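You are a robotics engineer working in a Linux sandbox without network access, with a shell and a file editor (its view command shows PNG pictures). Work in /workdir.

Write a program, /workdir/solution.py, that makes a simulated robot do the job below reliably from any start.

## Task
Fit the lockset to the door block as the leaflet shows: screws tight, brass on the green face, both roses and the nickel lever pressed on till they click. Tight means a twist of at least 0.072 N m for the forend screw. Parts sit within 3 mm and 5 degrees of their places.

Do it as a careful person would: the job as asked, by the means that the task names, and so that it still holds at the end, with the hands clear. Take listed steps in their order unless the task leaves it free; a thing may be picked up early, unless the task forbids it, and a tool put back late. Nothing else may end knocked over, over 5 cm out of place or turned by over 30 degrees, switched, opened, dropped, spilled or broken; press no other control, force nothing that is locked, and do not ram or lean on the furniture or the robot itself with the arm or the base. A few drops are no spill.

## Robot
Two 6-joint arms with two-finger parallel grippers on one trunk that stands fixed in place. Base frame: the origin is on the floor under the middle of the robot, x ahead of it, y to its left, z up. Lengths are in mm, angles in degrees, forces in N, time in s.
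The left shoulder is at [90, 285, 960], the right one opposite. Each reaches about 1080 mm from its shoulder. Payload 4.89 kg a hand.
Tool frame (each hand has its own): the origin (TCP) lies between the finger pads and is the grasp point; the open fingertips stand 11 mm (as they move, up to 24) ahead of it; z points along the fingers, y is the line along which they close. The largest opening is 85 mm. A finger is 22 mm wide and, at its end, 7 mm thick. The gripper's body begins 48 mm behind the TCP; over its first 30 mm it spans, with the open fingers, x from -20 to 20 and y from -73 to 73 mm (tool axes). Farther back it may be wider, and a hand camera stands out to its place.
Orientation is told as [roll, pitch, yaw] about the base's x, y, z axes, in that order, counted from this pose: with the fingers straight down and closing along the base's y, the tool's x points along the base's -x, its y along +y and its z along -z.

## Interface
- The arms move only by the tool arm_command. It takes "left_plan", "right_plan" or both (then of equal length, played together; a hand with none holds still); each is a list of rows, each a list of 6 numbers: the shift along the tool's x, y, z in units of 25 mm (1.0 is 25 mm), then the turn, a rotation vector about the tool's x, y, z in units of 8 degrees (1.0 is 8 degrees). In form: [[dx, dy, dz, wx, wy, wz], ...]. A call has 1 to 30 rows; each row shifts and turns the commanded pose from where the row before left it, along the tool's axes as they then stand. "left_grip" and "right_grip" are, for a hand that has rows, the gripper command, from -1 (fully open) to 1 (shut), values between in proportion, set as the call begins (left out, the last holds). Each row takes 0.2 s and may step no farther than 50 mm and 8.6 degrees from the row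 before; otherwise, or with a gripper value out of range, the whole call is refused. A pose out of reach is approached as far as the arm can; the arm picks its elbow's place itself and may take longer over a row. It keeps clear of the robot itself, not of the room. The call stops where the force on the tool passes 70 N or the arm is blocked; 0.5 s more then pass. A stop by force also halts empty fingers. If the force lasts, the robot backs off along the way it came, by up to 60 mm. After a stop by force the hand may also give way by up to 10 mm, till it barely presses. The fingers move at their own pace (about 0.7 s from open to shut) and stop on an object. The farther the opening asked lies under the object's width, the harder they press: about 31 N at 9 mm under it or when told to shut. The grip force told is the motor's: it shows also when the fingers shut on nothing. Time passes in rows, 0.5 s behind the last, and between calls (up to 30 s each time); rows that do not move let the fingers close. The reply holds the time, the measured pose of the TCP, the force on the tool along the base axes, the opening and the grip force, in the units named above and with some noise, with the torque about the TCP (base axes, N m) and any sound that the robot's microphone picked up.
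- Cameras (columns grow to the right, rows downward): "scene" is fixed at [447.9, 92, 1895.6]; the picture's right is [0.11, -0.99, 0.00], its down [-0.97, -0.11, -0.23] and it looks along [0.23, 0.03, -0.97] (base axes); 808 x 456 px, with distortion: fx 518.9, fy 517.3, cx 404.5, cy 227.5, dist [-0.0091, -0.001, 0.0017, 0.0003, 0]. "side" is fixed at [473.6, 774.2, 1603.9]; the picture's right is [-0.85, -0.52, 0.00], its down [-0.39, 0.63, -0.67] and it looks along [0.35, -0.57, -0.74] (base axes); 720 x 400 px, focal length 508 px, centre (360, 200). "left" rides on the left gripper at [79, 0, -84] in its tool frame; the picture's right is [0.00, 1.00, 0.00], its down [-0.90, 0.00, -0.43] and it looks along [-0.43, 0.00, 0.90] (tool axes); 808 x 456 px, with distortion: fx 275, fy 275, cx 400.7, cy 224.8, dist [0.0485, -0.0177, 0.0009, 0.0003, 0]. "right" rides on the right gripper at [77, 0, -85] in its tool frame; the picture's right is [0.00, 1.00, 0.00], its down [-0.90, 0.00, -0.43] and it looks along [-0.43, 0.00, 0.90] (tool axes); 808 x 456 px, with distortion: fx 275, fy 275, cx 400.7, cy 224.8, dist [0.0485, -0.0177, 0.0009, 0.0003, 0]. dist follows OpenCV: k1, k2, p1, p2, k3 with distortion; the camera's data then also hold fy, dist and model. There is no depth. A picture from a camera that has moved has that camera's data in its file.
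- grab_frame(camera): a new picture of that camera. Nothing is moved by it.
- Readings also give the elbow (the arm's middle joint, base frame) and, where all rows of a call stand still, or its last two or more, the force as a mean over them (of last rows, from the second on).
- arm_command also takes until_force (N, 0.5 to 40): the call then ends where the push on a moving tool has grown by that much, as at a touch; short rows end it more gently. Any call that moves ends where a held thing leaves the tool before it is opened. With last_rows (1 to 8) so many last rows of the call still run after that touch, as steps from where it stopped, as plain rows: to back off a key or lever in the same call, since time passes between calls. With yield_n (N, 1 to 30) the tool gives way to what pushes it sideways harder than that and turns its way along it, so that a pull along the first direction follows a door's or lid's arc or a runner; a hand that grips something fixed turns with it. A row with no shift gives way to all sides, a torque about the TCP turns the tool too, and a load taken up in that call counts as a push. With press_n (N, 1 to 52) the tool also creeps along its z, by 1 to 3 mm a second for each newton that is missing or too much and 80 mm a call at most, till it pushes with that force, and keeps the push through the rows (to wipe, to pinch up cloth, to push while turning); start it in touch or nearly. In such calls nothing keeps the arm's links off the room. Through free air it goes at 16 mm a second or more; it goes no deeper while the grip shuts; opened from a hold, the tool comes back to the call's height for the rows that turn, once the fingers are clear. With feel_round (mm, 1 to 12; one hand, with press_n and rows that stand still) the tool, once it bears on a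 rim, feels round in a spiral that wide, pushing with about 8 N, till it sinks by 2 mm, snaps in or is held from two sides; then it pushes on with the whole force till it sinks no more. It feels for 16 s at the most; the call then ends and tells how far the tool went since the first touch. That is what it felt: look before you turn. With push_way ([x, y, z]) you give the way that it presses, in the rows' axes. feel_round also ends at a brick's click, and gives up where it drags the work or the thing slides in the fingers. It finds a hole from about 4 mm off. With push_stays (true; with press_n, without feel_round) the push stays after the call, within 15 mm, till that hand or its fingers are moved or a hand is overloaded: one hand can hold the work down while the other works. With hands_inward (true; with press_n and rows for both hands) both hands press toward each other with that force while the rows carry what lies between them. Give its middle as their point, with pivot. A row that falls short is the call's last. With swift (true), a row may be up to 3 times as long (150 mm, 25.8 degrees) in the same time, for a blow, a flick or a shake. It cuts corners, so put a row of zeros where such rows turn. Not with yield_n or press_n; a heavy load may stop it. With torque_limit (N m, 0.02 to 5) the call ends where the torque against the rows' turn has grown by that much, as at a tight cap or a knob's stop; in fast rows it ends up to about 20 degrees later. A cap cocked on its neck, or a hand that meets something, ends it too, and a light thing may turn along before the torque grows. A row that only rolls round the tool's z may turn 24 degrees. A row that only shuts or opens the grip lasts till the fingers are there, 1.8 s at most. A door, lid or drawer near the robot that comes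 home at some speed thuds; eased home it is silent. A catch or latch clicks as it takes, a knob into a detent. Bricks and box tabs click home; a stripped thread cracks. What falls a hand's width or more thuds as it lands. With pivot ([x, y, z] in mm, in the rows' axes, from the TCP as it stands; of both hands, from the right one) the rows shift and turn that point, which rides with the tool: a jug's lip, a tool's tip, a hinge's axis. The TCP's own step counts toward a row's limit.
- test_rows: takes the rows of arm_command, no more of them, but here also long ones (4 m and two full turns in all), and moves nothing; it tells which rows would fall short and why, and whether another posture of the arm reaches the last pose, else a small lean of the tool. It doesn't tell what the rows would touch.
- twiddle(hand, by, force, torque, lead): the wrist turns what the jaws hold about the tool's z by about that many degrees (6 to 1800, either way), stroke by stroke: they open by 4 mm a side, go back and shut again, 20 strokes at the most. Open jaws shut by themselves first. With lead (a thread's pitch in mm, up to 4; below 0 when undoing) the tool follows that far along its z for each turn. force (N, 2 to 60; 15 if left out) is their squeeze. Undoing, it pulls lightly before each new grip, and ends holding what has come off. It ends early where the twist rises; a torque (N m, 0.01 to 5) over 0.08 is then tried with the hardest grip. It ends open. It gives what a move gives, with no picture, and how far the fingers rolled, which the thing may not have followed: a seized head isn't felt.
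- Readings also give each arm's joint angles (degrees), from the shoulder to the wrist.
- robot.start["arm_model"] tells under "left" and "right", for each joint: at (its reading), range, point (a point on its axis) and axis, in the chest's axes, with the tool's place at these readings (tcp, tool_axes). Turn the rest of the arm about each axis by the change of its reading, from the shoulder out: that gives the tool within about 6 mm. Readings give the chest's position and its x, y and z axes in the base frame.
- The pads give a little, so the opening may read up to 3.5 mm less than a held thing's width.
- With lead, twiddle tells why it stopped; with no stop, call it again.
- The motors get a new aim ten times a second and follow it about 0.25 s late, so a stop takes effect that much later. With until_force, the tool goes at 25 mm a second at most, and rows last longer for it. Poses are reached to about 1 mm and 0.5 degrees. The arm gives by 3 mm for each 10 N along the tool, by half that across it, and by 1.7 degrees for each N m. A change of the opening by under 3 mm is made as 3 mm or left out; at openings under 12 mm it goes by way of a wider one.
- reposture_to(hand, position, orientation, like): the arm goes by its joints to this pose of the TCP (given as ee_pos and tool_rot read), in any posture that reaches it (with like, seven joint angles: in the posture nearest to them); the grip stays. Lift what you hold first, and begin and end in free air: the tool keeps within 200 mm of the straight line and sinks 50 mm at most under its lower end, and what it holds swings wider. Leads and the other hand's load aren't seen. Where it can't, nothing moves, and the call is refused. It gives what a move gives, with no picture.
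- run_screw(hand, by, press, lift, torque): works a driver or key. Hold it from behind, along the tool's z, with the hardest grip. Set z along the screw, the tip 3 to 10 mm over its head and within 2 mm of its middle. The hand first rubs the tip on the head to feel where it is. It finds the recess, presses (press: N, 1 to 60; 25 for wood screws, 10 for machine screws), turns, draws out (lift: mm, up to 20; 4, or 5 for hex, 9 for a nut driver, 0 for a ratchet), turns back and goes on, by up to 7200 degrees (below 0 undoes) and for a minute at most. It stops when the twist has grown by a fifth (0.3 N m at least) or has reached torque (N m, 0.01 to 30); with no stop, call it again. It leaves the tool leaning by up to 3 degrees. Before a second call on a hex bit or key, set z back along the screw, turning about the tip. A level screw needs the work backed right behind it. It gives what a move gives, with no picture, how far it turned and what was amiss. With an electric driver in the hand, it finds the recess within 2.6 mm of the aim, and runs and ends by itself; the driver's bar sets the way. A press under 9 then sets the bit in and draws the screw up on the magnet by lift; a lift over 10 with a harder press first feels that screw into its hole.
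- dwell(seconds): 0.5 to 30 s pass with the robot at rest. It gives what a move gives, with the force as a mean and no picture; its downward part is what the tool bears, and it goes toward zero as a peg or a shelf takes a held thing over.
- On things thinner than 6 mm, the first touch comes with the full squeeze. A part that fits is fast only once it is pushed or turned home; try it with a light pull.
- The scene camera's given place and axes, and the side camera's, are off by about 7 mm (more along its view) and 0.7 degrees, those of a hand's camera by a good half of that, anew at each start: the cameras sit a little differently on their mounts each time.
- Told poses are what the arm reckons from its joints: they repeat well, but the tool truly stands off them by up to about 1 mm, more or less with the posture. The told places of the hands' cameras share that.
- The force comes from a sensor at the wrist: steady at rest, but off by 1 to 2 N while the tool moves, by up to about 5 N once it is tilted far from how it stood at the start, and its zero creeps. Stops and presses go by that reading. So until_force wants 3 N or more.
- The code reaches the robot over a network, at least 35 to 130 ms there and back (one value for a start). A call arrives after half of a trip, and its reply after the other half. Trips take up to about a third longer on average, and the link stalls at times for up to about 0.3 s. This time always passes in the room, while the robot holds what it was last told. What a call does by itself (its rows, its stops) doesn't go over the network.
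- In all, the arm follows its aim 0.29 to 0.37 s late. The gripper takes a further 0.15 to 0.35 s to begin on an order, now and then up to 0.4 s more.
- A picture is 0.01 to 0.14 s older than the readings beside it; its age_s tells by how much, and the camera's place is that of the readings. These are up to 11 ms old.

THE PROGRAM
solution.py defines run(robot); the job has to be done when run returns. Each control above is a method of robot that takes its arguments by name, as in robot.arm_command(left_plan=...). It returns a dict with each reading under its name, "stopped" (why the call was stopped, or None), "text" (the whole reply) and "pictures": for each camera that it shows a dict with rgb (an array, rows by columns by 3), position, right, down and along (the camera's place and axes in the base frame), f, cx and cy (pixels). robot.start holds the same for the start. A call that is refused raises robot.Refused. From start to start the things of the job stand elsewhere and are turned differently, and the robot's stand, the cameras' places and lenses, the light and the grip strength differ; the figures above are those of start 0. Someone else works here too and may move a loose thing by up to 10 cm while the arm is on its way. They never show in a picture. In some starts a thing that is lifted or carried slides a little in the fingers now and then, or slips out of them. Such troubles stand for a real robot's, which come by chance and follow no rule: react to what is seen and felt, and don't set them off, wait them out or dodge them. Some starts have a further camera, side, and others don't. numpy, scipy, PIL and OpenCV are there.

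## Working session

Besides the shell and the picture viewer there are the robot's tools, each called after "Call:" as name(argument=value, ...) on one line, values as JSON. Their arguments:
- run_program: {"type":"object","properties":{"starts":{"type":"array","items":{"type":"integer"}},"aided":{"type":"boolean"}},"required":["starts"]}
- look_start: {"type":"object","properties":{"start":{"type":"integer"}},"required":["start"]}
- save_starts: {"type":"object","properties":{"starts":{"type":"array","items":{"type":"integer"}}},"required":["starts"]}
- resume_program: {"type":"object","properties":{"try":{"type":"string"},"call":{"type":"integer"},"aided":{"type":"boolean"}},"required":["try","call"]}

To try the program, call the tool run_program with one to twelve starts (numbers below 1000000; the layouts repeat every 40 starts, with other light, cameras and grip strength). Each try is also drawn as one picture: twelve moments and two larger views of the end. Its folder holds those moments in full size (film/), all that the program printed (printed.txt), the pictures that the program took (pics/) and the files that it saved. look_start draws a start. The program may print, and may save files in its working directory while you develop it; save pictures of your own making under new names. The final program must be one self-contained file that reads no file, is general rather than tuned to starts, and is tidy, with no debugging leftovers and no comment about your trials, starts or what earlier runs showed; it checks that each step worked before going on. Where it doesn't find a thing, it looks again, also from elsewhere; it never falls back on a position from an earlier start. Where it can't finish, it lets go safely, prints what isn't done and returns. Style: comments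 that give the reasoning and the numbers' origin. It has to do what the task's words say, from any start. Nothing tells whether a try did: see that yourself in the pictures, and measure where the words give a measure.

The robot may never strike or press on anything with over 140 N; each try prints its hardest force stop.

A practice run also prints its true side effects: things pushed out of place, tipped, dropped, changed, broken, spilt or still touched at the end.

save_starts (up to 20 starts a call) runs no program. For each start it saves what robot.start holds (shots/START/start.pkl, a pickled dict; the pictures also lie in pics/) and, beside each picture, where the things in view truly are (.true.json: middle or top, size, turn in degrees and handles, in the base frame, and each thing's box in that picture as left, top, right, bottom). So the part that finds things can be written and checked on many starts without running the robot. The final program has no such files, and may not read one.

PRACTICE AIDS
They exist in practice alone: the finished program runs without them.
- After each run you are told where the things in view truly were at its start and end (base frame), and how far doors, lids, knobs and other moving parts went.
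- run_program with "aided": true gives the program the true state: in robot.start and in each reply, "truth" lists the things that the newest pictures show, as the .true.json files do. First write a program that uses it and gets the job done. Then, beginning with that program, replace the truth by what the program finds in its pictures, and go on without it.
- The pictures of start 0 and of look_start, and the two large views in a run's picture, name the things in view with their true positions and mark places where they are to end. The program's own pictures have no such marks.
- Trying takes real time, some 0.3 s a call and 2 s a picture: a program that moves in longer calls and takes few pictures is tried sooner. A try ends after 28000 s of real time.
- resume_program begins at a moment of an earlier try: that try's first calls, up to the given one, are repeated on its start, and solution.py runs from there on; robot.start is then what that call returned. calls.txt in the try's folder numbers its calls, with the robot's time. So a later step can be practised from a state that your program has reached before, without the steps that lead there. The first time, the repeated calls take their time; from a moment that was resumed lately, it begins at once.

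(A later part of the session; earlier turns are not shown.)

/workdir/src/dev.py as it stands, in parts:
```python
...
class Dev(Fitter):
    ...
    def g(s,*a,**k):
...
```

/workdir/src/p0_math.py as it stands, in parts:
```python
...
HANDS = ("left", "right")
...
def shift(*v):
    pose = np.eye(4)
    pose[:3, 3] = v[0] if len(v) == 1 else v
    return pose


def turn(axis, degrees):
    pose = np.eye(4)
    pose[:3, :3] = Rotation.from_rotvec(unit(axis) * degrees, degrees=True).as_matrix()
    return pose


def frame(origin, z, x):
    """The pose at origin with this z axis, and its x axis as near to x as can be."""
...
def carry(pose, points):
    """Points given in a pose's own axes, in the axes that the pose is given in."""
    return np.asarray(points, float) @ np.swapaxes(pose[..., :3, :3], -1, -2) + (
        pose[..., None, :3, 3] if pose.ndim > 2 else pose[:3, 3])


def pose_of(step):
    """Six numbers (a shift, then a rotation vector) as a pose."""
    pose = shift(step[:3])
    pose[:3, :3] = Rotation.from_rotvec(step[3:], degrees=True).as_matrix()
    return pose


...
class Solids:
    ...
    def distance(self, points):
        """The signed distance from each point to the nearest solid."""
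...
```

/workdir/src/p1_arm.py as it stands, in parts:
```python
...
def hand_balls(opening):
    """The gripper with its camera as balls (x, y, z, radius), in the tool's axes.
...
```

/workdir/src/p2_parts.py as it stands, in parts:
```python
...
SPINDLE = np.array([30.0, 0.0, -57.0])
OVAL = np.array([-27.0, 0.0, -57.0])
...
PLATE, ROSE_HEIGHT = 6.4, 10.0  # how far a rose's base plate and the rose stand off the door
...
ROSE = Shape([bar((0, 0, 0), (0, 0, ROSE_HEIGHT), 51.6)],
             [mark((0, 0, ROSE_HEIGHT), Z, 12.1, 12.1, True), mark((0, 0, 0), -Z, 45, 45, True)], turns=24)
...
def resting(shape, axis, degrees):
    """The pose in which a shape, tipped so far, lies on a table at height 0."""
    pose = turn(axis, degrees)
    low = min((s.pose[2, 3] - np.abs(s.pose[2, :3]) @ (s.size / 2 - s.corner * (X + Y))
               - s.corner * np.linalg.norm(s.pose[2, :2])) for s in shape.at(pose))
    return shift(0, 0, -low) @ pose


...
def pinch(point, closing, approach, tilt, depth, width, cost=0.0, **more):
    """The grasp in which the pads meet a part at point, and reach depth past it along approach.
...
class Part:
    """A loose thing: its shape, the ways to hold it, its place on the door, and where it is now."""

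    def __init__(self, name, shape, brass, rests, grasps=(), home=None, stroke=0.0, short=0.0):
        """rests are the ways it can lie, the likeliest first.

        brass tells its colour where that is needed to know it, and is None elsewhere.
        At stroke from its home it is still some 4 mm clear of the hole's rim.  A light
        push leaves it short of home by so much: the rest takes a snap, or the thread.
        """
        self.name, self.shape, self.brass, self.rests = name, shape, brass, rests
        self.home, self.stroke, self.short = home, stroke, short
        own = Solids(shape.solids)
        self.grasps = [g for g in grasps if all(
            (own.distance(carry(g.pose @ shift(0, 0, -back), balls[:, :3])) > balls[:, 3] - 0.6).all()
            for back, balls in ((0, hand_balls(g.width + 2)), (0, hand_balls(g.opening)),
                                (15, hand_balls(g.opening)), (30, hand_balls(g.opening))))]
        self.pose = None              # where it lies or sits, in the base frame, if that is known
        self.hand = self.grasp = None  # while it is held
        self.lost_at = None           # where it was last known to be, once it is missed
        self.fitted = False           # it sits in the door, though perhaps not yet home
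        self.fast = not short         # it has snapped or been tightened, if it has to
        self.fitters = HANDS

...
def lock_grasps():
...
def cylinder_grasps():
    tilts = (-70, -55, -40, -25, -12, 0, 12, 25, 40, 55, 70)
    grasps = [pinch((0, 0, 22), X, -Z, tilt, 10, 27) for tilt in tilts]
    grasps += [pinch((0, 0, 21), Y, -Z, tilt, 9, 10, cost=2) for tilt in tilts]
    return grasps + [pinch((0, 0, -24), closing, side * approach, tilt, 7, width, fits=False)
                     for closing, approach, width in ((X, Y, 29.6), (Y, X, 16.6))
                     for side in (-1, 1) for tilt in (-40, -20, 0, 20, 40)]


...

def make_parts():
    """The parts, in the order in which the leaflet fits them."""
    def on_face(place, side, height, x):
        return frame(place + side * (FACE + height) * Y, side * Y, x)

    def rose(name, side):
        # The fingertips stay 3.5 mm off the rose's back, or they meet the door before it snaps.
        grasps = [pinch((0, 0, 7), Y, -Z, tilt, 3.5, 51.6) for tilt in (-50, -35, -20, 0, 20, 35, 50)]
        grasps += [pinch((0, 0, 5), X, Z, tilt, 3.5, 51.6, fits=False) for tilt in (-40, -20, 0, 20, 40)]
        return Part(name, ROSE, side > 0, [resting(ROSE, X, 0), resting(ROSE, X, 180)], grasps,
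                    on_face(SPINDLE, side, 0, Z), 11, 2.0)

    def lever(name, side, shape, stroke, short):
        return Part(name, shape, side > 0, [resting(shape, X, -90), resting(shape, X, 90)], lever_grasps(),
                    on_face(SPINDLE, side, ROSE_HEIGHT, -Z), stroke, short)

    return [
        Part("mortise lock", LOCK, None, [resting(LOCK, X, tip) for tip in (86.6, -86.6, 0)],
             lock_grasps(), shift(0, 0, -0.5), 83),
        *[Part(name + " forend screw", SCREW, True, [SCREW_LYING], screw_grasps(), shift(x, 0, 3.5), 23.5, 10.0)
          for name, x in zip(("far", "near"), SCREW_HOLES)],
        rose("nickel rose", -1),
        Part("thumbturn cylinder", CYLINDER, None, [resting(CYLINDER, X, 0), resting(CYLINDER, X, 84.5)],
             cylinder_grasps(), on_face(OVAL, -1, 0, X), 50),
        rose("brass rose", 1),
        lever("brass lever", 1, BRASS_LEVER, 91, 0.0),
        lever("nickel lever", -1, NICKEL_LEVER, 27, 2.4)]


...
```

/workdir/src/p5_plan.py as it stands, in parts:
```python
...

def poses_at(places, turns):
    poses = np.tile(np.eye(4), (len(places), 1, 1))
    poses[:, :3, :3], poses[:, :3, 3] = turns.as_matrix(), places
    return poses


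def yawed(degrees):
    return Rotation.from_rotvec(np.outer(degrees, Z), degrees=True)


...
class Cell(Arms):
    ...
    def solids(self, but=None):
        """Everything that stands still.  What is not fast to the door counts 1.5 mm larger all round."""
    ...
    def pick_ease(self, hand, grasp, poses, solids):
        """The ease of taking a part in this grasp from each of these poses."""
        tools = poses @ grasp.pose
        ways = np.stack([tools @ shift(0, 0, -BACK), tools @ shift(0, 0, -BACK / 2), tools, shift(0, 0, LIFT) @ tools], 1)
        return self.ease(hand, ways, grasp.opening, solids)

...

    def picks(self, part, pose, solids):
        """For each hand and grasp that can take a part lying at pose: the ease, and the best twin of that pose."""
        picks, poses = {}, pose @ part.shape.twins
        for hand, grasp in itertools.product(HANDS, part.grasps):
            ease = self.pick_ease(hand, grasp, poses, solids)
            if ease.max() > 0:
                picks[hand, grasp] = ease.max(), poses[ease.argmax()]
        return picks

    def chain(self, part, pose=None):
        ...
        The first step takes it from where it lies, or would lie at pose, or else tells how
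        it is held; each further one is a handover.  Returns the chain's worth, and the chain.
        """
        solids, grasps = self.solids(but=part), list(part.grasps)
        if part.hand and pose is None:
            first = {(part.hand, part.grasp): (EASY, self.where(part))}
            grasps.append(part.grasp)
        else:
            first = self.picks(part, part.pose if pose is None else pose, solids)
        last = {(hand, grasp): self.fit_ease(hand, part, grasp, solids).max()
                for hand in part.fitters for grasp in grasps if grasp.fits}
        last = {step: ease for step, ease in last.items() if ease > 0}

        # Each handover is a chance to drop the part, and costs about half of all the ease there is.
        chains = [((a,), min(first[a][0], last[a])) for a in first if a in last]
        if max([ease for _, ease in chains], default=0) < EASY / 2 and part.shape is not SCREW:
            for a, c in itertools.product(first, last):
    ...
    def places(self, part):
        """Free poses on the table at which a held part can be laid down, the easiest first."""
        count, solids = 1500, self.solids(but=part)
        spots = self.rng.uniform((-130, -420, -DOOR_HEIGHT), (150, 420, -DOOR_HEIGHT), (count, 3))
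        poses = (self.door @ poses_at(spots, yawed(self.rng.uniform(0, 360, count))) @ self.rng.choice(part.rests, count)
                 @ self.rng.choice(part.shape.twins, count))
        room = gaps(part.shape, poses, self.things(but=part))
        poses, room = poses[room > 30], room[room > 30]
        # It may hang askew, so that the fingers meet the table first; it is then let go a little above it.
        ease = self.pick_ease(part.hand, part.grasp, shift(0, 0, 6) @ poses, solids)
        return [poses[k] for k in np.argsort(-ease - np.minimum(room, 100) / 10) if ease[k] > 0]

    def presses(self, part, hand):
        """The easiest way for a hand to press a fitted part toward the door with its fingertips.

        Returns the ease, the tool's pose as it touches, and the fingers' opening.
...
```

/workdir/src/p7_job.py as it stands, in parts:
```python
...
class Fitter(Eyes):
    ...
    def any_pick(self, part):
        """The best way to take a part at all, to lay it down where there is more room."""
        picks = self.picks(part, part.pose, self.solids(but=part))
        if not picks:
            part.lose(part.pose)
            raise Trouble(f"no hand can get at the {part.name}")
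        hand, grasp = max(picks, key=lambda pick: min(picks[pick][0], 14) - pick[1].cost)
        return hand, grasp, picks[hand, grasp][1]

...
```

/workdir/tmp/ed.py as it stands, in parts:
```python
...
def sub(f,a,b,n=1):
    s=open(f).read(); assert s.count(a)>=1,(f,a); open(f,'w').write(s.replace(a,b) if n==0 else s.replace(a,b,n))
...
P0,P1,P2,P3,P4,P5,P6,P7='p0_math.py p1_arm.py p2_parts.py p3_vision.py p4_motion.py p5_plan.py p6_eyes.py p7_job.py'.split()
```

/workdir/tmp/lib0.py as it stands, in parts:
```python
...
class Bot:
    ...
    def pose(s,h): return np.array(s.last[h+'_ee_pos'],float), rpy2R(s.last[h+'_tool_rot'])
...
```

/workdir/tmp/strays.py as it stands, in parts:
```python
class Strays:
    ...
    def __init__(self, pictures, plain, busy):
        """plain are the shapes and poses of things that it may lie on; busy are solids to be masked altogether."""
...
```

```bash
cd /workdir; cat tmp/strays.py; cat tmp/dr.py; cat src/dev.py; cat tmp/ed.py; cat lg; cat res.sh
```

```text
class Strays:
    """The edges in some pictures that nothing known accounts for: among them, a thing that has fallen is sought."""

    def __init__(self, pictures, plain, busy):
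        """plain are the shapes and poses of things that it may lie on; busy are solids to be masked altogether."""
        self.pictures, self.maps, self.sums = pictures, [], []
        self.others = busy + [s for shape, pose in plain for s in shape.at(pose)]
        for picture in pictures:
            grain = Overhead.grain(picture.lab)
            angle, strength = np.arctan2(grain[..., 1], grain[..., 0]) / 2, np.linalg.norm(grain, axis=2)
            steep = 150 * FAINT * np.sqrt(strength / (1.001 - strength))
            edges = cv2.Canny(np.int16(-steep * np.sin(angle)), np.int16(steep * np.cos(angle)), 130, 220, L2gradient=True) > 0
            free = np.uint8(picture.uncovered(busy))
            for shape, pose in plain:
                for pixel in picture.project(picture.lines(shape, pose, busy)[0])[0]:
                    cv2.circle(free, np.int32(pixel.round()), 3, 0, -1)
            edges &= free > 0
            self.sums.append(cv2.integral(np.uint8(edges)))
            self.maps.append(np.array([cv2.distanceTransform(np.uint8(
                ~edges | (np.cos(2 * angle - k * math.pi / 4) < 0.75)), cv2.DIST_L2, 3) for k in range(8)]))

    def heaps(self, spots, radius, count):
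        """Those of these spots, well apart, round which the pictures show the most stray edge."""
        total, weights = 0, 0.1
        for picture, sums in zip(self.pictures, self.sums):
            pixels, seen = picture.project(spots)
            seen[seen] = ~hidden(spots[seen], picture.pose[:3, 3], self.others + picture.robot_solids)
            depth = np.maximum(carry(inv(picture.pose), spots)[:, 2], 20)
            reach = radius * picture.lens[0, 0] / depth
            (x0, y0), (x1, y1) = (np.clip(pixels + side * reach[:, None], 0, picture.size).astype(int).T for side in (-1, 1))
            weight = seen * np.minimum(300 / depth, 1) ** 2
            total = total + weight * np.sqrt((sums[y1, x1] - sums[y0, x1] - sums[y1, x0] + sums[y0, x0]) / reach)
            weights = weights + weight
        plenty, heaps = total / weights, []
        for _ in range(count):
            heaps.append(spots[plenty.argmax()])
            plenty[np.linalg.norm(spots - heaps[-1], axis=1) < 1.4 * radius] = 0
        return heaps

    def worth(self, shape, poses, pictures, blur):
        """How much of its lines a shape has within about blur millimetres of stray edges, at each of these poses."""
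        ways, points, alongs, lengths = outlooks(shape)
        total = 0
        for picture in pictures:
            distances, local = self.maps[self.pictures.index(picture)], np.float32(inv(picture.pose) @ poses)
            middles, turns = carry(local, shape.middle[None])[:, 0], np.swapaxes(local[:, :3, :3], 1, 2)
            k = (np.float32((turns @ -middles[..., None])[..., 0]) @ ways.T).argmax(1)
            at, along = points[k] @ turns + local[:, None, :3, 3], alongs[k] @ turns
            depth = np.maximum(at[..., 2], 20)
            x, y = at[..., 0] / depth, at[..., 1] / depth
            bins = np.rint(np.arctan2(along[..., 1] - y * along[..., 2], along[..., 0] - x * along[..., 2]) * (8 / math.pi))
            f, centre = picture.lens[0, 0], picture.lens[:2, 2] + 0.5
            off = distances[bins.astype(int) % 8, np.clip(y * f + centre[1], 0, picture.size[1] - 1).astype(int),
                            np.clip(x * f + centre[0], 0, picture.size[0] - 1).astype(int)]
            total = total + np.maximum(1 - off / (1 + blur * f / depth), 0).mean(1) * lengths[k]
        return total

    def search(self, shape, spot):
        """The best fit of a shape that lies turned anyhow, with its middle near a spot.

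        Poses are drawn by lot, and the best ones are varied ever less.  Once, they are also
        turned about the axes of their solids, in case only one of these lies right.
        """
        rng, balls = np.random.default_rng(0), shape.balls[::1 + len(shape.balls) // 30]
        count, blur, centred = 25000, shape.radius / 6, shift(-shape.middle)
        pictures = best_views(shape, shift(spot) @ centred, self.pictures, self.others, 3)
        poses = poses_at(spot + rng.normal(0, shape.radius, (count, 3)) * (0.3, 0.3, 0.15),
                         Rotation.random(count, random_state=rng))[:, None] @ centred
        flips = np.array([s.pose @ turn(X, over) @ turn(Z, roll) @ inv(s.pose)
                          for s in shape.solids for over in (0, 180) for roll in range(0, 360, 15)])
        for keep in (300, 150, 40, 150, 60, 30, 15, 8):
            every = poses.reshape(-1, 4, 4)
            sunk = np.maximum(TABLE - (carry(every, balls[:, :3])[..., 2] - balls[:, 3]).min(1), 0)
            worth = (self.worth(shape, every, pictures, blur) * np.exp(-(sunk / blur) ** 2 / 8)).reshape(len(poses), -1)
            best = np.argsort(-worth.max(1))[:keep]
            poses = poses[best, worth.argmax(1)[best], None]
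            if keep == 40:
                poses = (poses @ flips).reshape(-1, 1, 4, 4)
            else:
                blur = max(0.75 * blur, 1.5)
                steps = rng.normal(0, 0.55 * blur, (40, 6)) * np.repeat([1, 1.5 / shape.radius], 3) * (np.arange(40) > 0)[:, None]
                poses = poses @ inv(centred) @ poses_at(steps[:, :3], Rotation.from_rotvec(steps[:, 3:])) @ centred
        return max((fit(shape, pose, pictures, (2, 2, 2, 3, 3, 3), self.others, shift(carry(pose, shape.middle)))
                    for pose in poses[:6, 0]), key=lambda seen: seen.share * min(seen.count, 60))


@functools.cache
def outlooks(shape):
    """For many ways to look at a shape: 40 points on the lines in sight, their directions, and a weight for their length."""
    ways = unit(np.random.default_rng(0).normal(size=(250, 3)))
    points, alongs, lengths = [], [], []
    for way in ways:
        at, along = visible(shape, np.eye(4), shape.middle + 350 * way, shape.radius / 25)
        length = np.cumsum(np.linalg.norm(np.cross(along, way), axis=1))
        some = np.searchsorted(length, (np.arange(40) + 0.5) / 40 * length[-1])
        points.append(at[some]), alongs.append(along[some]), lengths.append(length[-1])
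    return np.float32(ways), np.float32(points), np.float32(alongs), np.sqrt(np.divide(lengths, max(lengths)))
from case import *
for f in ('p4_motion','p5_plan'): exec(compile(open(f'/workdir/src/{f}.py').read(),f'/workdir/src/{f}.py','exec'))
if 'Strays' not in globals(): exec(open('/workdir/tmp/strays.py').read())
PARTS=make_parts()+make_furniture()
def cases():
    out=[]
    for f in sorted(glob.glob('/workdir/runs/043*/drops.pkl')):
        run=f.split('/')[-2]; d=load(run+'/..'*0) if 0 else pickle.load(open(f.replace('drops','dump'),'rb'))
        for e in pickle.load(open(f,'rb')):
            if e['truth'] and e['truth']['centre'][2]>700: out.append((run,d,e['i'],e['pics'],e['truth'],e['state'],e['lost'],e.get('flat')))
    d=load('037_start4'); out.append(('037_4',d,3,[40,41,42],d['truths']['nickel rose'][0],d['state'],np.array([738,-95,820]),None))
    d=load('036_start3'); out.append(('036_3',d,0,[19,20,21],d['truths']['mortise lock'][0],d['state'],np.array([738,180,820]),None))
    return out
def scene(st,i):
    plain=[(DOOR,st['door'])]; busy=[]
    for k,(p,v) in enumerate(zip(PARTS,st['parts'])):
        if k!=i and v[0] is not None:
            if k>=10: plain.append((p.shape,v[0]))
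            else: busy+=p.shape.at(v[0])
    return plain,busy
if __name__=='__main__':
    C=cases(); ims=[]
    for k in [int(a) for a in sys.argv[1:]] or range(len(C)):
        run,d,i,ns,t,st,lost,flat=C[k]; p=PARTS[i]; t0=time.time()
        pics=[pic(d,n) for n in ns]; plain,busy=scene(st,i)
        S=Strays(pics,plain,busy+[box((-1000,-197),(-1500,1500),(-182,-180)).at(st['door'])])
        spots=np.array([(lost[0]+x,lost[1]+y,TABLE+z) for x in range(-250,251,8) for y in range(-250,251,8) for z in (5,16,24,48,185)],float)
        dd=Solids(S.others).distance(spots); spots=spots[(dd>1)&(np.minimum(dd,spots[:,2]-TABLE)<5+0.3*p.shape.radius)&(carry(inv(st['door']),spots)[:,0]>-195)]
        H=S.heaps(spots,0.7*p.shape.radius,6 if p.shape is SCREW else 4); t1=time.time()
        cen=CEN['forend screw' if p.shape is SCREW else p.name]; err=lambda P: np.linalg.norm(carry(P,cen)-t['centre'])
        fits=[S.search(p.shape,h) for h in H]
        b=max(fits,key=lambda f:f.share)
        print(k,run[4:],p.name[:10],'flat' if flat else '    ',t['tilt'],[int(np.linalg.norm(h-t['centre'])) for h in H],' '.join(f'{f.share:.2f}/{err(f.pose):.0f}' for f in sorted(fits,key=lambda f:-f.share)[:4]),f'{t1-t0:.1f}s {time.time()-t1:.1f}s',flush=True)
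        if sys.argv[1:]:
            for q,m in zip(pics,S.maps):
                u=q.project(np.array([t['centre']],float))[0][0]; im=bgr(q); im[m.min(0)==0]=(255,255,0); s=1.8
                im=cv2.warpAffine(im,np.float32([[s,0,200-u[0]*s],[0,s,150-u[1]*s]]),(400,300))
                for v in (q.project(q.lines(p.shape,b.pose,[])[0])[0]-u)*s+(200,150): cv2.circle(im,np.int32(v),1,RED,-1)
                ims.append(im)
    if ims: grid(ims,3)

# ---- DEV ----
import pickle,time,traceback
np.set_printoptions(precision=1,suppress=True,linewidth=250)
CEN={'brass lever':(45.5,0,-15.5),'nickel lever':(45.5,0,27.75),'thumbturn cylinder':(0,0,-9),'mortise lock':(0,0,-30.3),'forend screw':(0,0,-12),'brass rose':(0,0,5),'nickel rose':(0,0,5),'leaflet':(96,0,0),'slotted block':(0,0,22),'drilled block':(0,0,9)}
GRIP=[]; LOG=open('log.txt','w'); DEPTH=[0]; B=[None]
def log(*a): print(f"{B[0].calls:4d} {B[0].now['time']:6.0f}",' '*DEPTH[0]+' '.join(str(x) for x in a),file=LOG,flush=True)
def short(x):
    if isinstance(x,Part): return x.name
    if isinstance(x,np.ndarray) and x.shape==(4,4): return str(x[:3,3])
    if isinstance(x,Grasp): return f'G(w{x.width:.0f} z{x.pose[:3,2].round(2).tolist()} f{int(x.fits)})'
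    if isinstance(x,Fit): return f'Fit({x.pose[:3,3]} {x.share:.2f} n{x.count})'
    if isinstance(x,(float,np.floating)): return f'{x:.1f}'
    if isinstance(x,Picture): return f'pic{x.n}{x.hand[0]}'
    if isinstance(x,(list,tuple)): return '['+' '.join(short(y) for y in x[:4])+']'
    if isinstance(x,np.ndarray) and x.size>6: return 'arr'
    return str(x)
_fit=fit; FITS=[]
def fit(shape,pose,pictures,spread,others=(),axes=None):
    f=_fit(shape,pose,pictures,spread,others,axes); FITS.append((f,pose,shape,pictures,spread,list(others),axes)); del FITS[:-20]; return f
class Dev(Fitter):
    calls=0; npic=0
    def __init__(s,robot):
        B[0]=s; s.truths={}; s.shots=[]; s.cases=[]; super().__init__(robot)
    def call(s,control,**a):
        s.calls+=1
        try: r=super().call(control,**a)
        except Trouble as e:
            h=a.get('hand') or ('left' if 'left_plan' in a else 'right'); log('!! SLIP?',h,s.tool(h)[:3,3],'door',carry(inv(s.door),s.tool(h)[:3,3]),s.now.get('stopped'),s.now.get('heard'),[l[:40] for l in s.now['text'].split('\n') if 'row' in l],len(a.get(h+'_plan',[]))); raise
        finally:
            for t in s.now.get('truth',[]) if control=='grab_frame' else []:
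                L=s.truths.setdefault(t['name'],[])
                if t['name']!='forend screw': L.clear()
                L[:]=[t]+[u for u in L if np.linalg.norm(np.subtract(t['centre'],u['centre']))>3]
        if control!='grab_frame':
            keys=('time','left_','right_','chest','left j','right j','pictures','truth')
            ex=' | '.join(l for l in r['text'].split('\n') if not l.startswith(keys))
            ex=ex.replace('the force on the tool changed by as much as was asked; the commanded pose now lies on the row\'s line, as far along as the tool got','TOUCH')
            h=a.get('hand') or ('left' if 'left_plan' in a else 'right')
            GRIP.append(r[h+'_grip_force'])
            if ex.strip() or 'press_n' in a: log('*',h[0],s.tool(h)[:3,3],'F',r[h+'_contact_force'],'T',r[h+'_ft_torque'][2],'op',s.opening(h),ex[:330])
        return r
    def snap(s,h):
        p=super().snap(h); p.n=s.npic; s.npic+=1
        shot=dict(s.now['pictures'][h]); shot['rgb']=cv2.imencode('.png',shot['rgb'])[1]
        s.shots.append((h,shot,[(x.pose,x.size,x.corner) for x in p.robot_solids])); return p
    def err(s,part,pose):
        n='forend screw' if part.shape is SCREW else part.name
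        if pose is None or n not in CEN or not s.truths.get(n): return ''
        c=carry(pose,CEN[n]); return 'E'+str(min((c-t['centre'] for t in s.truths[n]),key=np.linalg.norm))
    def state(s):
        return dict(door=s.door,mounts=s.mounts,lenses=s.lenses,glare=s.glare,unknown=s.unknown,block_was=s.block_was,parts=[(p.pose,p.fitted,p.fast,p.lost_at) for p in s.parts+s.furniture])
    def dump(s): pickle.dump(dict(shots=s.shots,cases=s.cases,state=s.state(),truths=s.truths),open('dump.pkl','wb'))
def wrap(name):
    f=getattr(Fitter,name)
    def g(s,*a,**k):
        part=next((x for x in a if isinstance(x,Part)),None); quiet=name in ('gauge','register','refit','push','wring','feel_head','chain','seek','grip')
        if name=='fit_part' and not any(s.held(h) for h in HANDS): pickle.dump(s.state(),open(f'state{s.calls}.pkl','wb'))
        if not quiet: log('>',name,*[short(x) for x in a])
        DEPTH[0]+=1
        try: r=f(s,*a,**k)
        except Trouble as e: log('!',name,e); raise
        finally: DEPTH[0]-=1
        if name in ('gauge','register','refit','inspect'):
            F,pose,shape,pics,spread,others,axes=FITS[-1] if FITS else (None,)*7
            if F is not None: s.cases.append(dict(kind=name,part=part.name,pose=pose,fit=F.pose,share=F.share,pics=[(p.n,p.pose) for p in pics],spread=spread,axes=axes,others=[(x.pose,x.size,x.corner) for x in others],shape=([(x.pose,x.size,x.corner) for x in shape.solids],[(x.pose,x.size,x.corner) for x in shape.marks])))
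            c=f'c{len(s.cases)-1}'
            if name=='refit': log('refit',part.name,c,short(a[1]),short(r),s.err(part,r.pose))
            elif name=='register': log('reg',c,short(a[0]),f'{F.share:.2f} n{F.count}',step_of(inv(axes)@r@axes))
            elif name=='gauge': log('gauge',c,short(a[1]),f'{F.share:.2f} n{F.count} step',step_of(inv(pose)@F.pose),'rel',step_of(inv(min(s.homes(part),key=lambda H:apart(H,F.pose)[1]))@F.pose),s.err(part,F.pose))
            else: log('inspect',c,short(r),f'{F.share:.2f} n{F.count}',s.err(part,part.pose),[t['centre'] for t in s.truths.get(part.name,[])])
        elif name=='seek': log('seek',part.name,len(a[1]),short(part.pose),s.err(part,part.pose))
        elif name=='chain': log('chain',short(r[0]),''.join(x[0][0] for x in r[1] or []))
        elif quiet: log(name,*[short(x) for x in a],'=',short(r))
        return r
    setattr(Dev,name,g)
_settle=Fitter.settle
def settle(s,h,pose,point=None,**o):
    r=_settle(s,h,pose,point,**o); log('settle',step_of(inv(pose@(np.eye(4) if point is None else point))@s.tool(h)@(np.eye(4) if point is None else point)),r); return r
Dev.settle=settle
for n in 'survey seek find refit register gauge inspect take put lay_down hand_over aim push insert press_on press_home wring feel_head tighten fasten slide clear_way put_back fit_part chain grip'.split(): wrap(n)
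_cand=candidates
def candidates(shape,*a,**k):
    r=_cand(shape,*a,**k); log('cand',[f'{f.share:.2f}@{carry(f.pose,shape.middle)[:2].round()}' for f in r[:4]]); return r
STATE=None; CALL0=0
def run(robot):
    b=Dev(robot) if STATE is None else None; t=time.process_time()
    try:
        if STATE is not None:
            st=pickle.loads(STATE); robot.start.setdefault('pictures',{}); b=Dev(robot); b.calls+=CALL0
            for p,v in zip(b.parts+b.furniture,st.pop('parts')): p.pose,p.fitted,p.fast,p.lost_at=v
            b.__dict__.update(st); b.survey=lambda:None; fp=b.fit_part; done=[p for p in b.parts if p.fitted and p.fast]
            b.fit_part=lambda p: None if p in done else fp(p)
        left=b.work(); print('LEFT',left,'time',b.now['time'],'calls',b.calls,'pics',b.npic,'cpu',round(time.process_time()-t))
        if b.truths:
            b.call('grab_frame',camera='scene'); bad=[]
            for p in b.parts:
                e=b.err(p,b.door@p.home); v=np.array([float(x) for x in e[2:-1].split()]) if e else np.ones(3)*99
                if np.linalg.norm(v)>2.9: bad.append(p.name+e)
            print('OFF',bad,'grip',max(GRIP,default=0))
    except Exception: print(traceback.format_exc())
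    b.dump()
import re,os
os.chdir('/workdir/src')
def sub(f,a,b,n=1):
    s=open(f).read(); assert s.count(a)>=1,(f,a); open(f,'w').write(s.replace(a,b) if n==0 else s.replace(a,b,n))
def body(f,name,new):
    s=open(f).read(); m=re.search(r'^    def '+name+r'\(.*?(?=^    def |^    @|^\S|\Z)',s,re.S|re.M); assert m,name
    tail=re.search(r'\n*\Z',m.group(0)).group(0)
    open(f,'w').write(s[:m.start()]+(new.strip('\n')+tail if new else '')+s[m.end():])
P0,P1,P2,P3,P4,P5,P6,P7='p0_math.py p1_arm.py p2_parts.py p3_vision.py p4_motion.py p5_plan.py p6_eyes.py p7_job.py'.split()
#!/bin/sh
# lg RUN_startK [from] [to] : log without the routine lines
awk -v a=${2:-0} -v b=${3:-99999} '$1>=a && $1<=b' /workdir/runs/$1/log.txt | grep -v -E ' (cand|settle|reg |grip |> clear_way|> aim|> fasten|> inspect|> press_home)' | sed -E 's/ +/ /g; s/stopped in row [0-9]+ \((left|right) hand\): //; s/forend //; s/\[ /[/g' | cut -c1-${W:-170}
#!/bin/sh
# res.sh RUN CALL : build solution.py that resumes at that state
cd /workdir; sh be.sh dev.py
python - "$1" "$2" <<'P'
import sys,glob
b=open(glob.glob(f'/workdir/runs/{sys.argv[1]}*/state{sys.argv[2]}.pkl')[0],'rb').read()
s=open('/workdir/solution.py').read().replace('STATE=None; CALL0=0',f'STATE={b!r}; CALL0={sys.argv[2]}')
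open('/workdir/solution.py','w').write(s)
P
```

```bash
cd /workdir; rm -rf src_bak6; cp -r src src_bak6; cat > tmp/e4.py <<'E'
from ed import *
# poses_at moves to the maths
s=open(P5).read(); a=s.index('def poses_at'); b=s.index('def yawed'); f=s[a:b]; open(P5,'w').write(s[:a]+s[b:])
sub(P0,'def pose_of(step):',f+'def pose_of(step):')
st=open('/workdir/tmp/strays.py').read()
open(P3,'a').write('\n\n'+st)

# parts
sub(P2,'''    def __init__(self, name, shape, brass, rests, grasps=(), home=None, stroke=0.0, short=0.0):
        """rests are the ways it can lie, the likeliest first.
''','''    def __init__(self, name, shape, brass, rests, grasps=(), home=None, stroke=0.0, short=0.0, nips=()):
        """rests are the ways it can lie, the likeliest first.  nips are further grasps, to get it out of a corner.
''')
sub(P2,'''        self.grasps = [g for g in grasps if all(
            (own.distance(carry(g.pose @ shift(0, 0, -back), balls[:, :3])) > balls[:, 3] - 0.6).all()
            for back, balls in ((0, hand_balls(g.width + 2)), (0, hand_balls(g.opening)),
                                (15, hand_balls(g.opening)), (30, hand_balls(g.opening))))]
''','''
        def leaves_room(grasp):
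            return all((own.distance(carry(grasp.pose @ shift(0, 0, -back), balls[:, :3])) > balls[:, 3] - 0.6).all()
                       for back, balls in [(0, hand_balls(grasp.width + 2))]
                       + [(back, hand_balls(grasp.opening)) for back in (0, 15, 30)])

        self.grasps, self.nips = list(filter(leaves_room, grasps)), list(filter(leaves_room, nips))
''')
sub(P2,'''        self.fitted = False           # it sits''','''        self.misses = []              # where the fingers found nothing to hold
        self.fitted = False           # it sits''')
sub(P2,'pinch((0, 0, 22), X, -Z, tilt, 10, 27)','pinch((0, 0, 22), X, -Z, tilt, 10, 28.3)')
sub(P2,'''def make_parts():''','''def nips_round(points, axis, widths, depth):
    """Grasps from all round an axis, at these points on it.  widths are those across the axis, the larger one first."""
    grasps = []
    for point, roll, tilt in itertools.product(points, range(0, 360, 20), (-50, -25, 0, 25, 50)):
        closing, approach = (frame(0 * Z, axis, X + Z) @ turn(Z, roll))[:3, :2].T
        width = widths[1] + (widths[0] - widths[1]) * abs(math.cos(math.radians(roll)))
        grasps += [pinch(point, side * closing, approach, tilt, depth, width, fits=False, spare=10) for side in (-1, 1)]
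    return grasps


def lock_nips():
    """By the faces of the case, from below and from its ends; by the deadbolt, from its side."""
    ways = [((x, 0, -66), Z, 13) for x in (-40, 0, 40)] + [((-side * 42, 0, z), side * X, 13)
                                                          for side in (-1, 1) for z in (-25, -62)]
    return [pinch(point, side * Y, approach, tilt, 16, width, fits=False)
            for point, approach, width in ways for side in (-1, 1) for tilt in (-50, -25, 0, 25, 50)]


def make_parts():''')
sub(P2,'''        return Part(name, ROSE, side > 0, [resting(ROSE, X, 0), resting(ROSE, X, 180)], grasps,
                    on_face(SPINDLE, side, 0, Z), 11, 2.0)
''','''        nips = [pinch((0, 0, 5), Y, side * X, tilt, 6, 51.6, fits=False) for side in (-1, 1) for tilt in (-30, -15, 0, 15, 30)]
        return Part(name, ROSE, side > 0, [resting(ROSE, X, 0), resting(ROSE, X, 180)], grasps,
                    on_face(SPINDLE, side, 0, Z), 11, 2.0, nips)
''')
sub(P2,'''                    on_face(SPINDLE, side, ROSE_HEIGHT, -Z), stroke, short)
''','''                    on_face(SPINDLE, side, ROSE_HEIGHT, -Z), stroke, short,
                    nips_round([(30, 0, 46), (55, 0, 46), (80, 0, 46)], X, (18.7, 18.7), 6)
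                    + nips_round([(0, 0, 18)], Z, (18, 18), 6))
''')
sub(P2,"lock_grasps(), shift(0, 0, -0.5), 83),","lock_grasps(), shift(0, 0, -0.5), 83, nips=lock_nips()),")
sub(P2,"cylinder_grasps(), on_face(OVAL, -1, 0, X), 50),","cylinder_grasps(), on_face(OVAL, -1, 0, X), 50, nips=nips_round([(0, 0, -20), (0, 0, -34)], Z, (29.6, 16.6), 6)),")
sub(P2,"(frame(0 * Z, axis, X + Z) @ turn(Z, roll))","(frame(0 * Z, axis, X + Z) @ turn(Z, roll))")
sub(P2,'''    """By the faces of the case, from below and from its ends; by the deadbolt, from its side."""
    ways = [((x, 0, -66), Z, 13) for x in (-40, 0, 40)] + [((-side * 42, 0, z), side * X, 13)
                                                          for side in (-1, 1) for z in (-25, -62)]
    return [pinch(point, side * Y, approach, tilt, 16, width, fits=False)
            for point, approach, width in ways for side in (-1, 1) for tilt in (-50, -25, 0, 25, 50)]
''','''    """By the faces of the case, from below and from its ends."""
    ways = [((x, 0, -66), Z) for x in (-40, 0, 40)] + [((-42 * end, 0, z), end * X) for end in (-1, 1) for z in (-25, -62)]
    return [pinch(point, side * Y, approach, tilt, 16, 13, fits=False)
            for point, approach in ways for side in (-1, 1) for tilt in (-50, -25, 0, 25, 50)]
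''')

# planning
sub(P5,'''    def picks(self, part, pose, solids):
        """For each hand and grasp that can take a part lying at pose: the ease, and the best twin of that pose."""
        picks, poses = {}, pose @ part.shape.twins
        for hand, grasp in itertools.product(HANDS, part.grasps):
''','''    def picks(self, part, grasps, pose, solids):
        """For each hand and grasp that can take a part lying at pose: the ease, and the best twin of that pose."""
        picks, poses = {}, pose @ part.shape.twins
        for hand, grasp in itertools.product(HANDS, grasps):
''')
sub(P5,"first = self.picks(part, part.pose if pose is None else pose, solids)","first = self.picks(part, grasps, part.pose if pose is None else pose, solids)")
sub(P5,'''        # It may hang askew, so that the fingers meet the table first; it is then let go a little above it.
        ease = self.pick_ease(part.hand, part.grasp, shift(0, 0, 6) @ poses, solids)
        return [poses[k] for k in np.argsort(-ease - np.minimum(room, 100) / 10) if ease[k] > 0]
''','''        # It may hang askew, so that the fingers meet the table first; it is then let go a little above it.
        for above in (6, 12, 20):
            ease = self.pick_ease(part.hand, part.grasp, shift(0, 0, above) @ poses, solids)
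            if ease.max() > 0:
                break
        return [poses[k] for k in np.argsort(-ease - np.minimum(room, 100) / 10) if ease[k] > 0]
''')
sub(P7,"picks = self.picks(part, part.pose, self.solids(but=part))","picks = self.picks(part, part.grasps + part.nips, part.pose, self.solids(but=part))")
E
cd tmp; python e4.py; cat case.py v.py | head -80; cat pl.py
```

```text
from v import *
def load(run):
    d=pickle.load(open(glob.glob(f'/workdir/runs/{run}*/dump.pkl')[0],'rb')); return d
def pic(d,n,pose=None):
    h,shot,sol=d['shots'][n]; shot=dict(shot); shot['rgb']=cv2.imdecode(shot['rgb'],1)
    p=Picture(h,shot,[Solid(*x) for x in sol]); p.pose=p.told@d['state']['mounts'][h]
    if pose is not None: C=pose@inv(p.pose); p.pose=pose; p.robot_solids=[s.at(C) for s in p.robot_solids]
    return p
def case(d,k):
    c=d['cases'][k]; return c,Shape([Solid(*x) for x in c['shape'][0]],[Solid(*x) for x in c['shape'][1]]),[pic(d,n,P) for n,P in c['pics']],[Solid(*x) for x in c['others']]
if __name__=='__main__':
    d=load(sys.argv[1]); ims=[]
    for a in sys.argv[2:]:
        if a[0]=='p': ims.append(cv2.resize(bgr(pic(d,int(a[1:]))),(640,360))); continue
        c,sh,ps,ot=case(d,int(a))
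        for p,(n,_) in zip(ps,c['pics']): ims.append(draw(p,[(sh,c['fit'],RED)],ot,size=(400,360),margin=25,tag=f"c{a} p{n} {c['share']:.2f}"))
    grid(ims,min(len(ims),4 if ims[0].shape[1]==400 else 2))
import glob,pickle,time,sys,json
for f in ('p0_math','p1_arm','p2_parts','p3_vision'):
    exec(compile(open(f'/workdir/src/{f}.py').read(),f'/workdir/src/{f}.py','exec'))
import os
if os.path.exists("/workdir/tmp/a.png"): os.remove("/workdir/tmp/a.png")
np.set_printoptions(precision=2,suppress=True,linewidth=200)
def tool_of(r,h):
    pose = shift(r[h + "_ee_pos"]); pose[:3, :3] = Rotation.from_euler("xyz", r[h + "_tool_rot"], degrees=True).as_matrix() @ TOOL_DOWN; return pose
S0=pickle.load(open('/workdir/shots/0/start.pkl','rb'))
MOUNT0={h:inv(tool_of(S0,h))@frame(S0['pictures'][h]['position'],S0['pictures'][h]['along'],S0['pictures'][h]['right']) for h in HANDS}
CAL0={h:pose_of(np.r_[c[3:],c[:3]]) for h,c in pickle.load(open('/workdir/tmp/cal0.pkl','rb')).items()}
def old(n,opening=85):
    a,b=n.split('/'); r=pickle.load(open(f'/workdir/runs/{a}_start0/{b}.pkl','rb'))
    h,shot=list(r['pictures'].items())[0]
    p=Picture(h,shot,[]); p.tool=p.told@inv(MOUNT0[h]); p.robot_solids=[s.at(p.tool) for s in hand_solids(opening)]; p.pose=p.told@CAL0[h]; p.truth=r.get('truth'); return p
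def survey(k):
    out,truth=pickle.load(open(glob.glob(f'/workdir/runs/02[78]_start{k}/survey.pkl')[0],'rb'))
    ps=[]
    for h,shot,T,oj in out:
        sol=arm_solids(h,joints_for(h,T),T,85)+arm_solids(OTHER[h],oj,forward(OTHER[h],oj)[1][0],85)
        ps.append(Picture(h,shot,sol))
    return ps,truth
def bgr(p): return np.uint8(np.clip(cv2.cvtColor(p.lab,cv2.COLOR_Lab2BGR)*255,0,255))
def draw(p,things,others=(),scale=3,size=None,margin=15,tag=''):
    """things: [(thing,pose,colour)]"""
    eye=p.pose[:3,3]; allp=[]
    for t,pose,c in things:
        pts=p.lines(t,pose,list(others))[0]; k=slice(None)
        allp.append((p.project(pts[k])[0],c))
    a=np.concatenate([x for x,c in allp])
    if len(a)==0: a=np.array([[0,0],p.size])
    lo=np.maximum(a.min(0)-margin,0).astype(int); hi=np.minimum(a.max(0)+margin,p.size).astype(int)
    if size: scale=min(size[0]/(hi-lo)[0],size[1]/(hi-lo)[1])
    im=cv2.warpAffine(bgr(p),np.float32([[scale,0,-lo[0]*scale],[0,scale,-lo[1]*scale]]),size or tuple(((hi-lo)*scale).astype(int)),flags=cv2.INTER_CUBIC)
    for x,c in allp:
        for u in (x-lo)*scale: cv2.circle(im,tuple(np.int32(u*8)),8,c,-1,cv2.LINE_AA,3)
    cv2.putText(im,tag,(3,14),0,0.5,(255,0,255),1)
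    return im
def grid(ims,cols,out='/workdir/tmp/a.png'):
    H=max(i.shape[0] for i in ims);W=max(i.shape[1] for i in ims)
    ims=[cv2.copyMakeBorder(i,0,H-i.shape[0],0,W-i.shape[1],0) for i in ims]
    while len(ims)%cols: ims.append(ims[0]*0)
    cv2.imwrite(out,np.vstack([np.hstack(ims[i:i+cols]) for i in range(0,len(ims),cols)]))
RED,GREEN,BLUE=(0,0,255),(0,255,0),(255,0,0)

class T_:
    def __init__(s,solids,marks=()): s.solids=solids; s.marks=list(marks)
def refine(make,par,groups,rounds=3,rng=1.5,spread=(.5,.5,.5,.2,.2,.2),others=()):
    """groups: [[pose,pictures]]"""
    par=dict(par)
    def sc(q,blur):
        t=make(**q); v=np.concatenate([Edges(t,P,ps,list(others),P,np.ones(6),5).nearness(np.zeros(6),blur)[0].max(1) for P,ps in groups]); return v.mean()
    for r in range(rounds):
        for g in groups: g[0]=fit(make(**par),g[0],g[1],spread,others).pose
        for k in par:
            c=np.linspace(-1,1,7)*rng/2**r; v=np.array([sc({**par,k:par[k]+d},0.9) for d in c]); i=v.argmax()
            w=np.clip(v-(v.max()-0.4*(v.max()-v.min()+1e-9)),0,None); par[k]=round(float(par[k]+(w*c).sum()/w.sum()),2)
        print(round(sc(par,0.9),3),par)
    return par
CEN={'brass lever':(45.5,0,-15.5),'nickel lever':(45.5,0,27.75),'thumbturn cylinder':(0,0,-9),'mortise lock':(0,0,-30.3),'forend screw':(0,0,-12),'brass rose':(0,0,5),'nickel rose':(0,0,5),'leaflet':(96,0,0)}
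def survey2(f):
    out,truth,D,m=pickle.load(open(f,'rb')); ps=[]
    for h,shot,sol in out:
from v import *
import v
for f in ('p4_motion','p5_plan'): exec(compile(open(f'/workdir/src/{f}.py').read(),f'/workdir/src/{f}.py','exec'))
from t4 import lever_pose
LAY=pickle.load(open('layouts.pkl','rb'))
class R_:
    def __init__(s,k): s.start=pickle.load(open(f'/workdir/shots/{k}/start.pkl','rb'))
def setup(k):
    D,T=LAY[k]
    b=Cell(R_(k)); b.door=D; b.unknown=0; at=lambda t,z,dy=0: shift(*t['centre'][:2],z)@turn(Z,t['yaw']+dy)
    P=b.parts; F=b.furniture
    P[0].pose=at(T['mortise lock'][0],810.8,90); F[2].pose=at(T['mortise lock'][0],720,90)
    for p,t in zip(P[1:3],T['forend screw']): p.pose=at(t,720,SY)@p.rests[0]@shift(0,0,12); p.pose[2,3]=720+p.rests[0][2,3]
    P[3].pose=at(T['nickel rose'][0],720); P[5].pose=at(T['brass rose'][0],720); P[4].pose=at(T['thumbturn cylinder'][0],766,90)
    for p,br in ((P[6],1),(P[7],0)): t=T[p.name][0]; p.pose=lever_pose(t['centre'],t['yaw'],br)
    F[0].pose=at(T['leaflet'][0],720,90)@shift(-96,0,0) if 'leaflet' in T else D@shift(245,250,-180)
    t=T.get('electric cross screwdriver',[None])[0]
    if t: F[1].pose=at(t,720,180)@shift(-42,0,0)
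    F[3].pose=at(T['drilled block'][0],720) if 'drilled block' in T else D@shift(-90,-180,-180)@turn(Z,90)
    return b
SY=0
if __name__=='__main__':
  for k in [int(a) for a in sys.argv[1:]]:
    b=setup(k); out=f'{k}:'; t0=time.time(); blk=b.furniture[2]
    for i,p in enumerate(b.parts):
        if i==6:
            old=blk.pose; goals,cost=b.near(old,160,3000); ok=gaps(blk.shape,goals,b.sweep(p))>6
            if gaps(blk.shape,old[None],b.sweep(p))[0]<4:
                try: h,g,tw,goal=b.shove(blk,goals[ok],cost[ok]/5); out+=f' [blk {h[0]} {apart(old,goal)[0]:.0f},{apart(old,goal)[1]:.0f}]'; blk.pose=goal
                except NoWay: out+=' [blk NOWAY]'
        if i==7: p.fitters=('right',)
        w,ch=b.chain(p)
        out+=f" {i}"+(''.join(s[0][0] for s in ch)+f'{w:.0f}' if ch else f"NONE({len(b.picks(p,p.pose,b.solids(p)))})")
        p.pose=b.homes(p)[0]; p.fitted=True
        if i in (3,5): out+=f"p{max(b.presses(p,h)[0] for h in HANDS):.0f}"
        if i==6 and apart(old,blk.pose)[0]>40:
            goals,cost=b.near(old,38,600)
            try: h,g,tw,goal=b.shove(blk,goals,cost/5); out+=f' [back {h[0]} {apart(old,goal)[0]:.0f}]'; blk.pose=goal
            except NoWay: out+=' [back NOWAY]'
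    out+=f" P{b.presses(b.parts[6],'left')[0]:.0f},{b.presses(b.parts[7],'right')[0]:.0f}"
    print(out,f'{time.time()-t0:.0f}s',flush=True)
```

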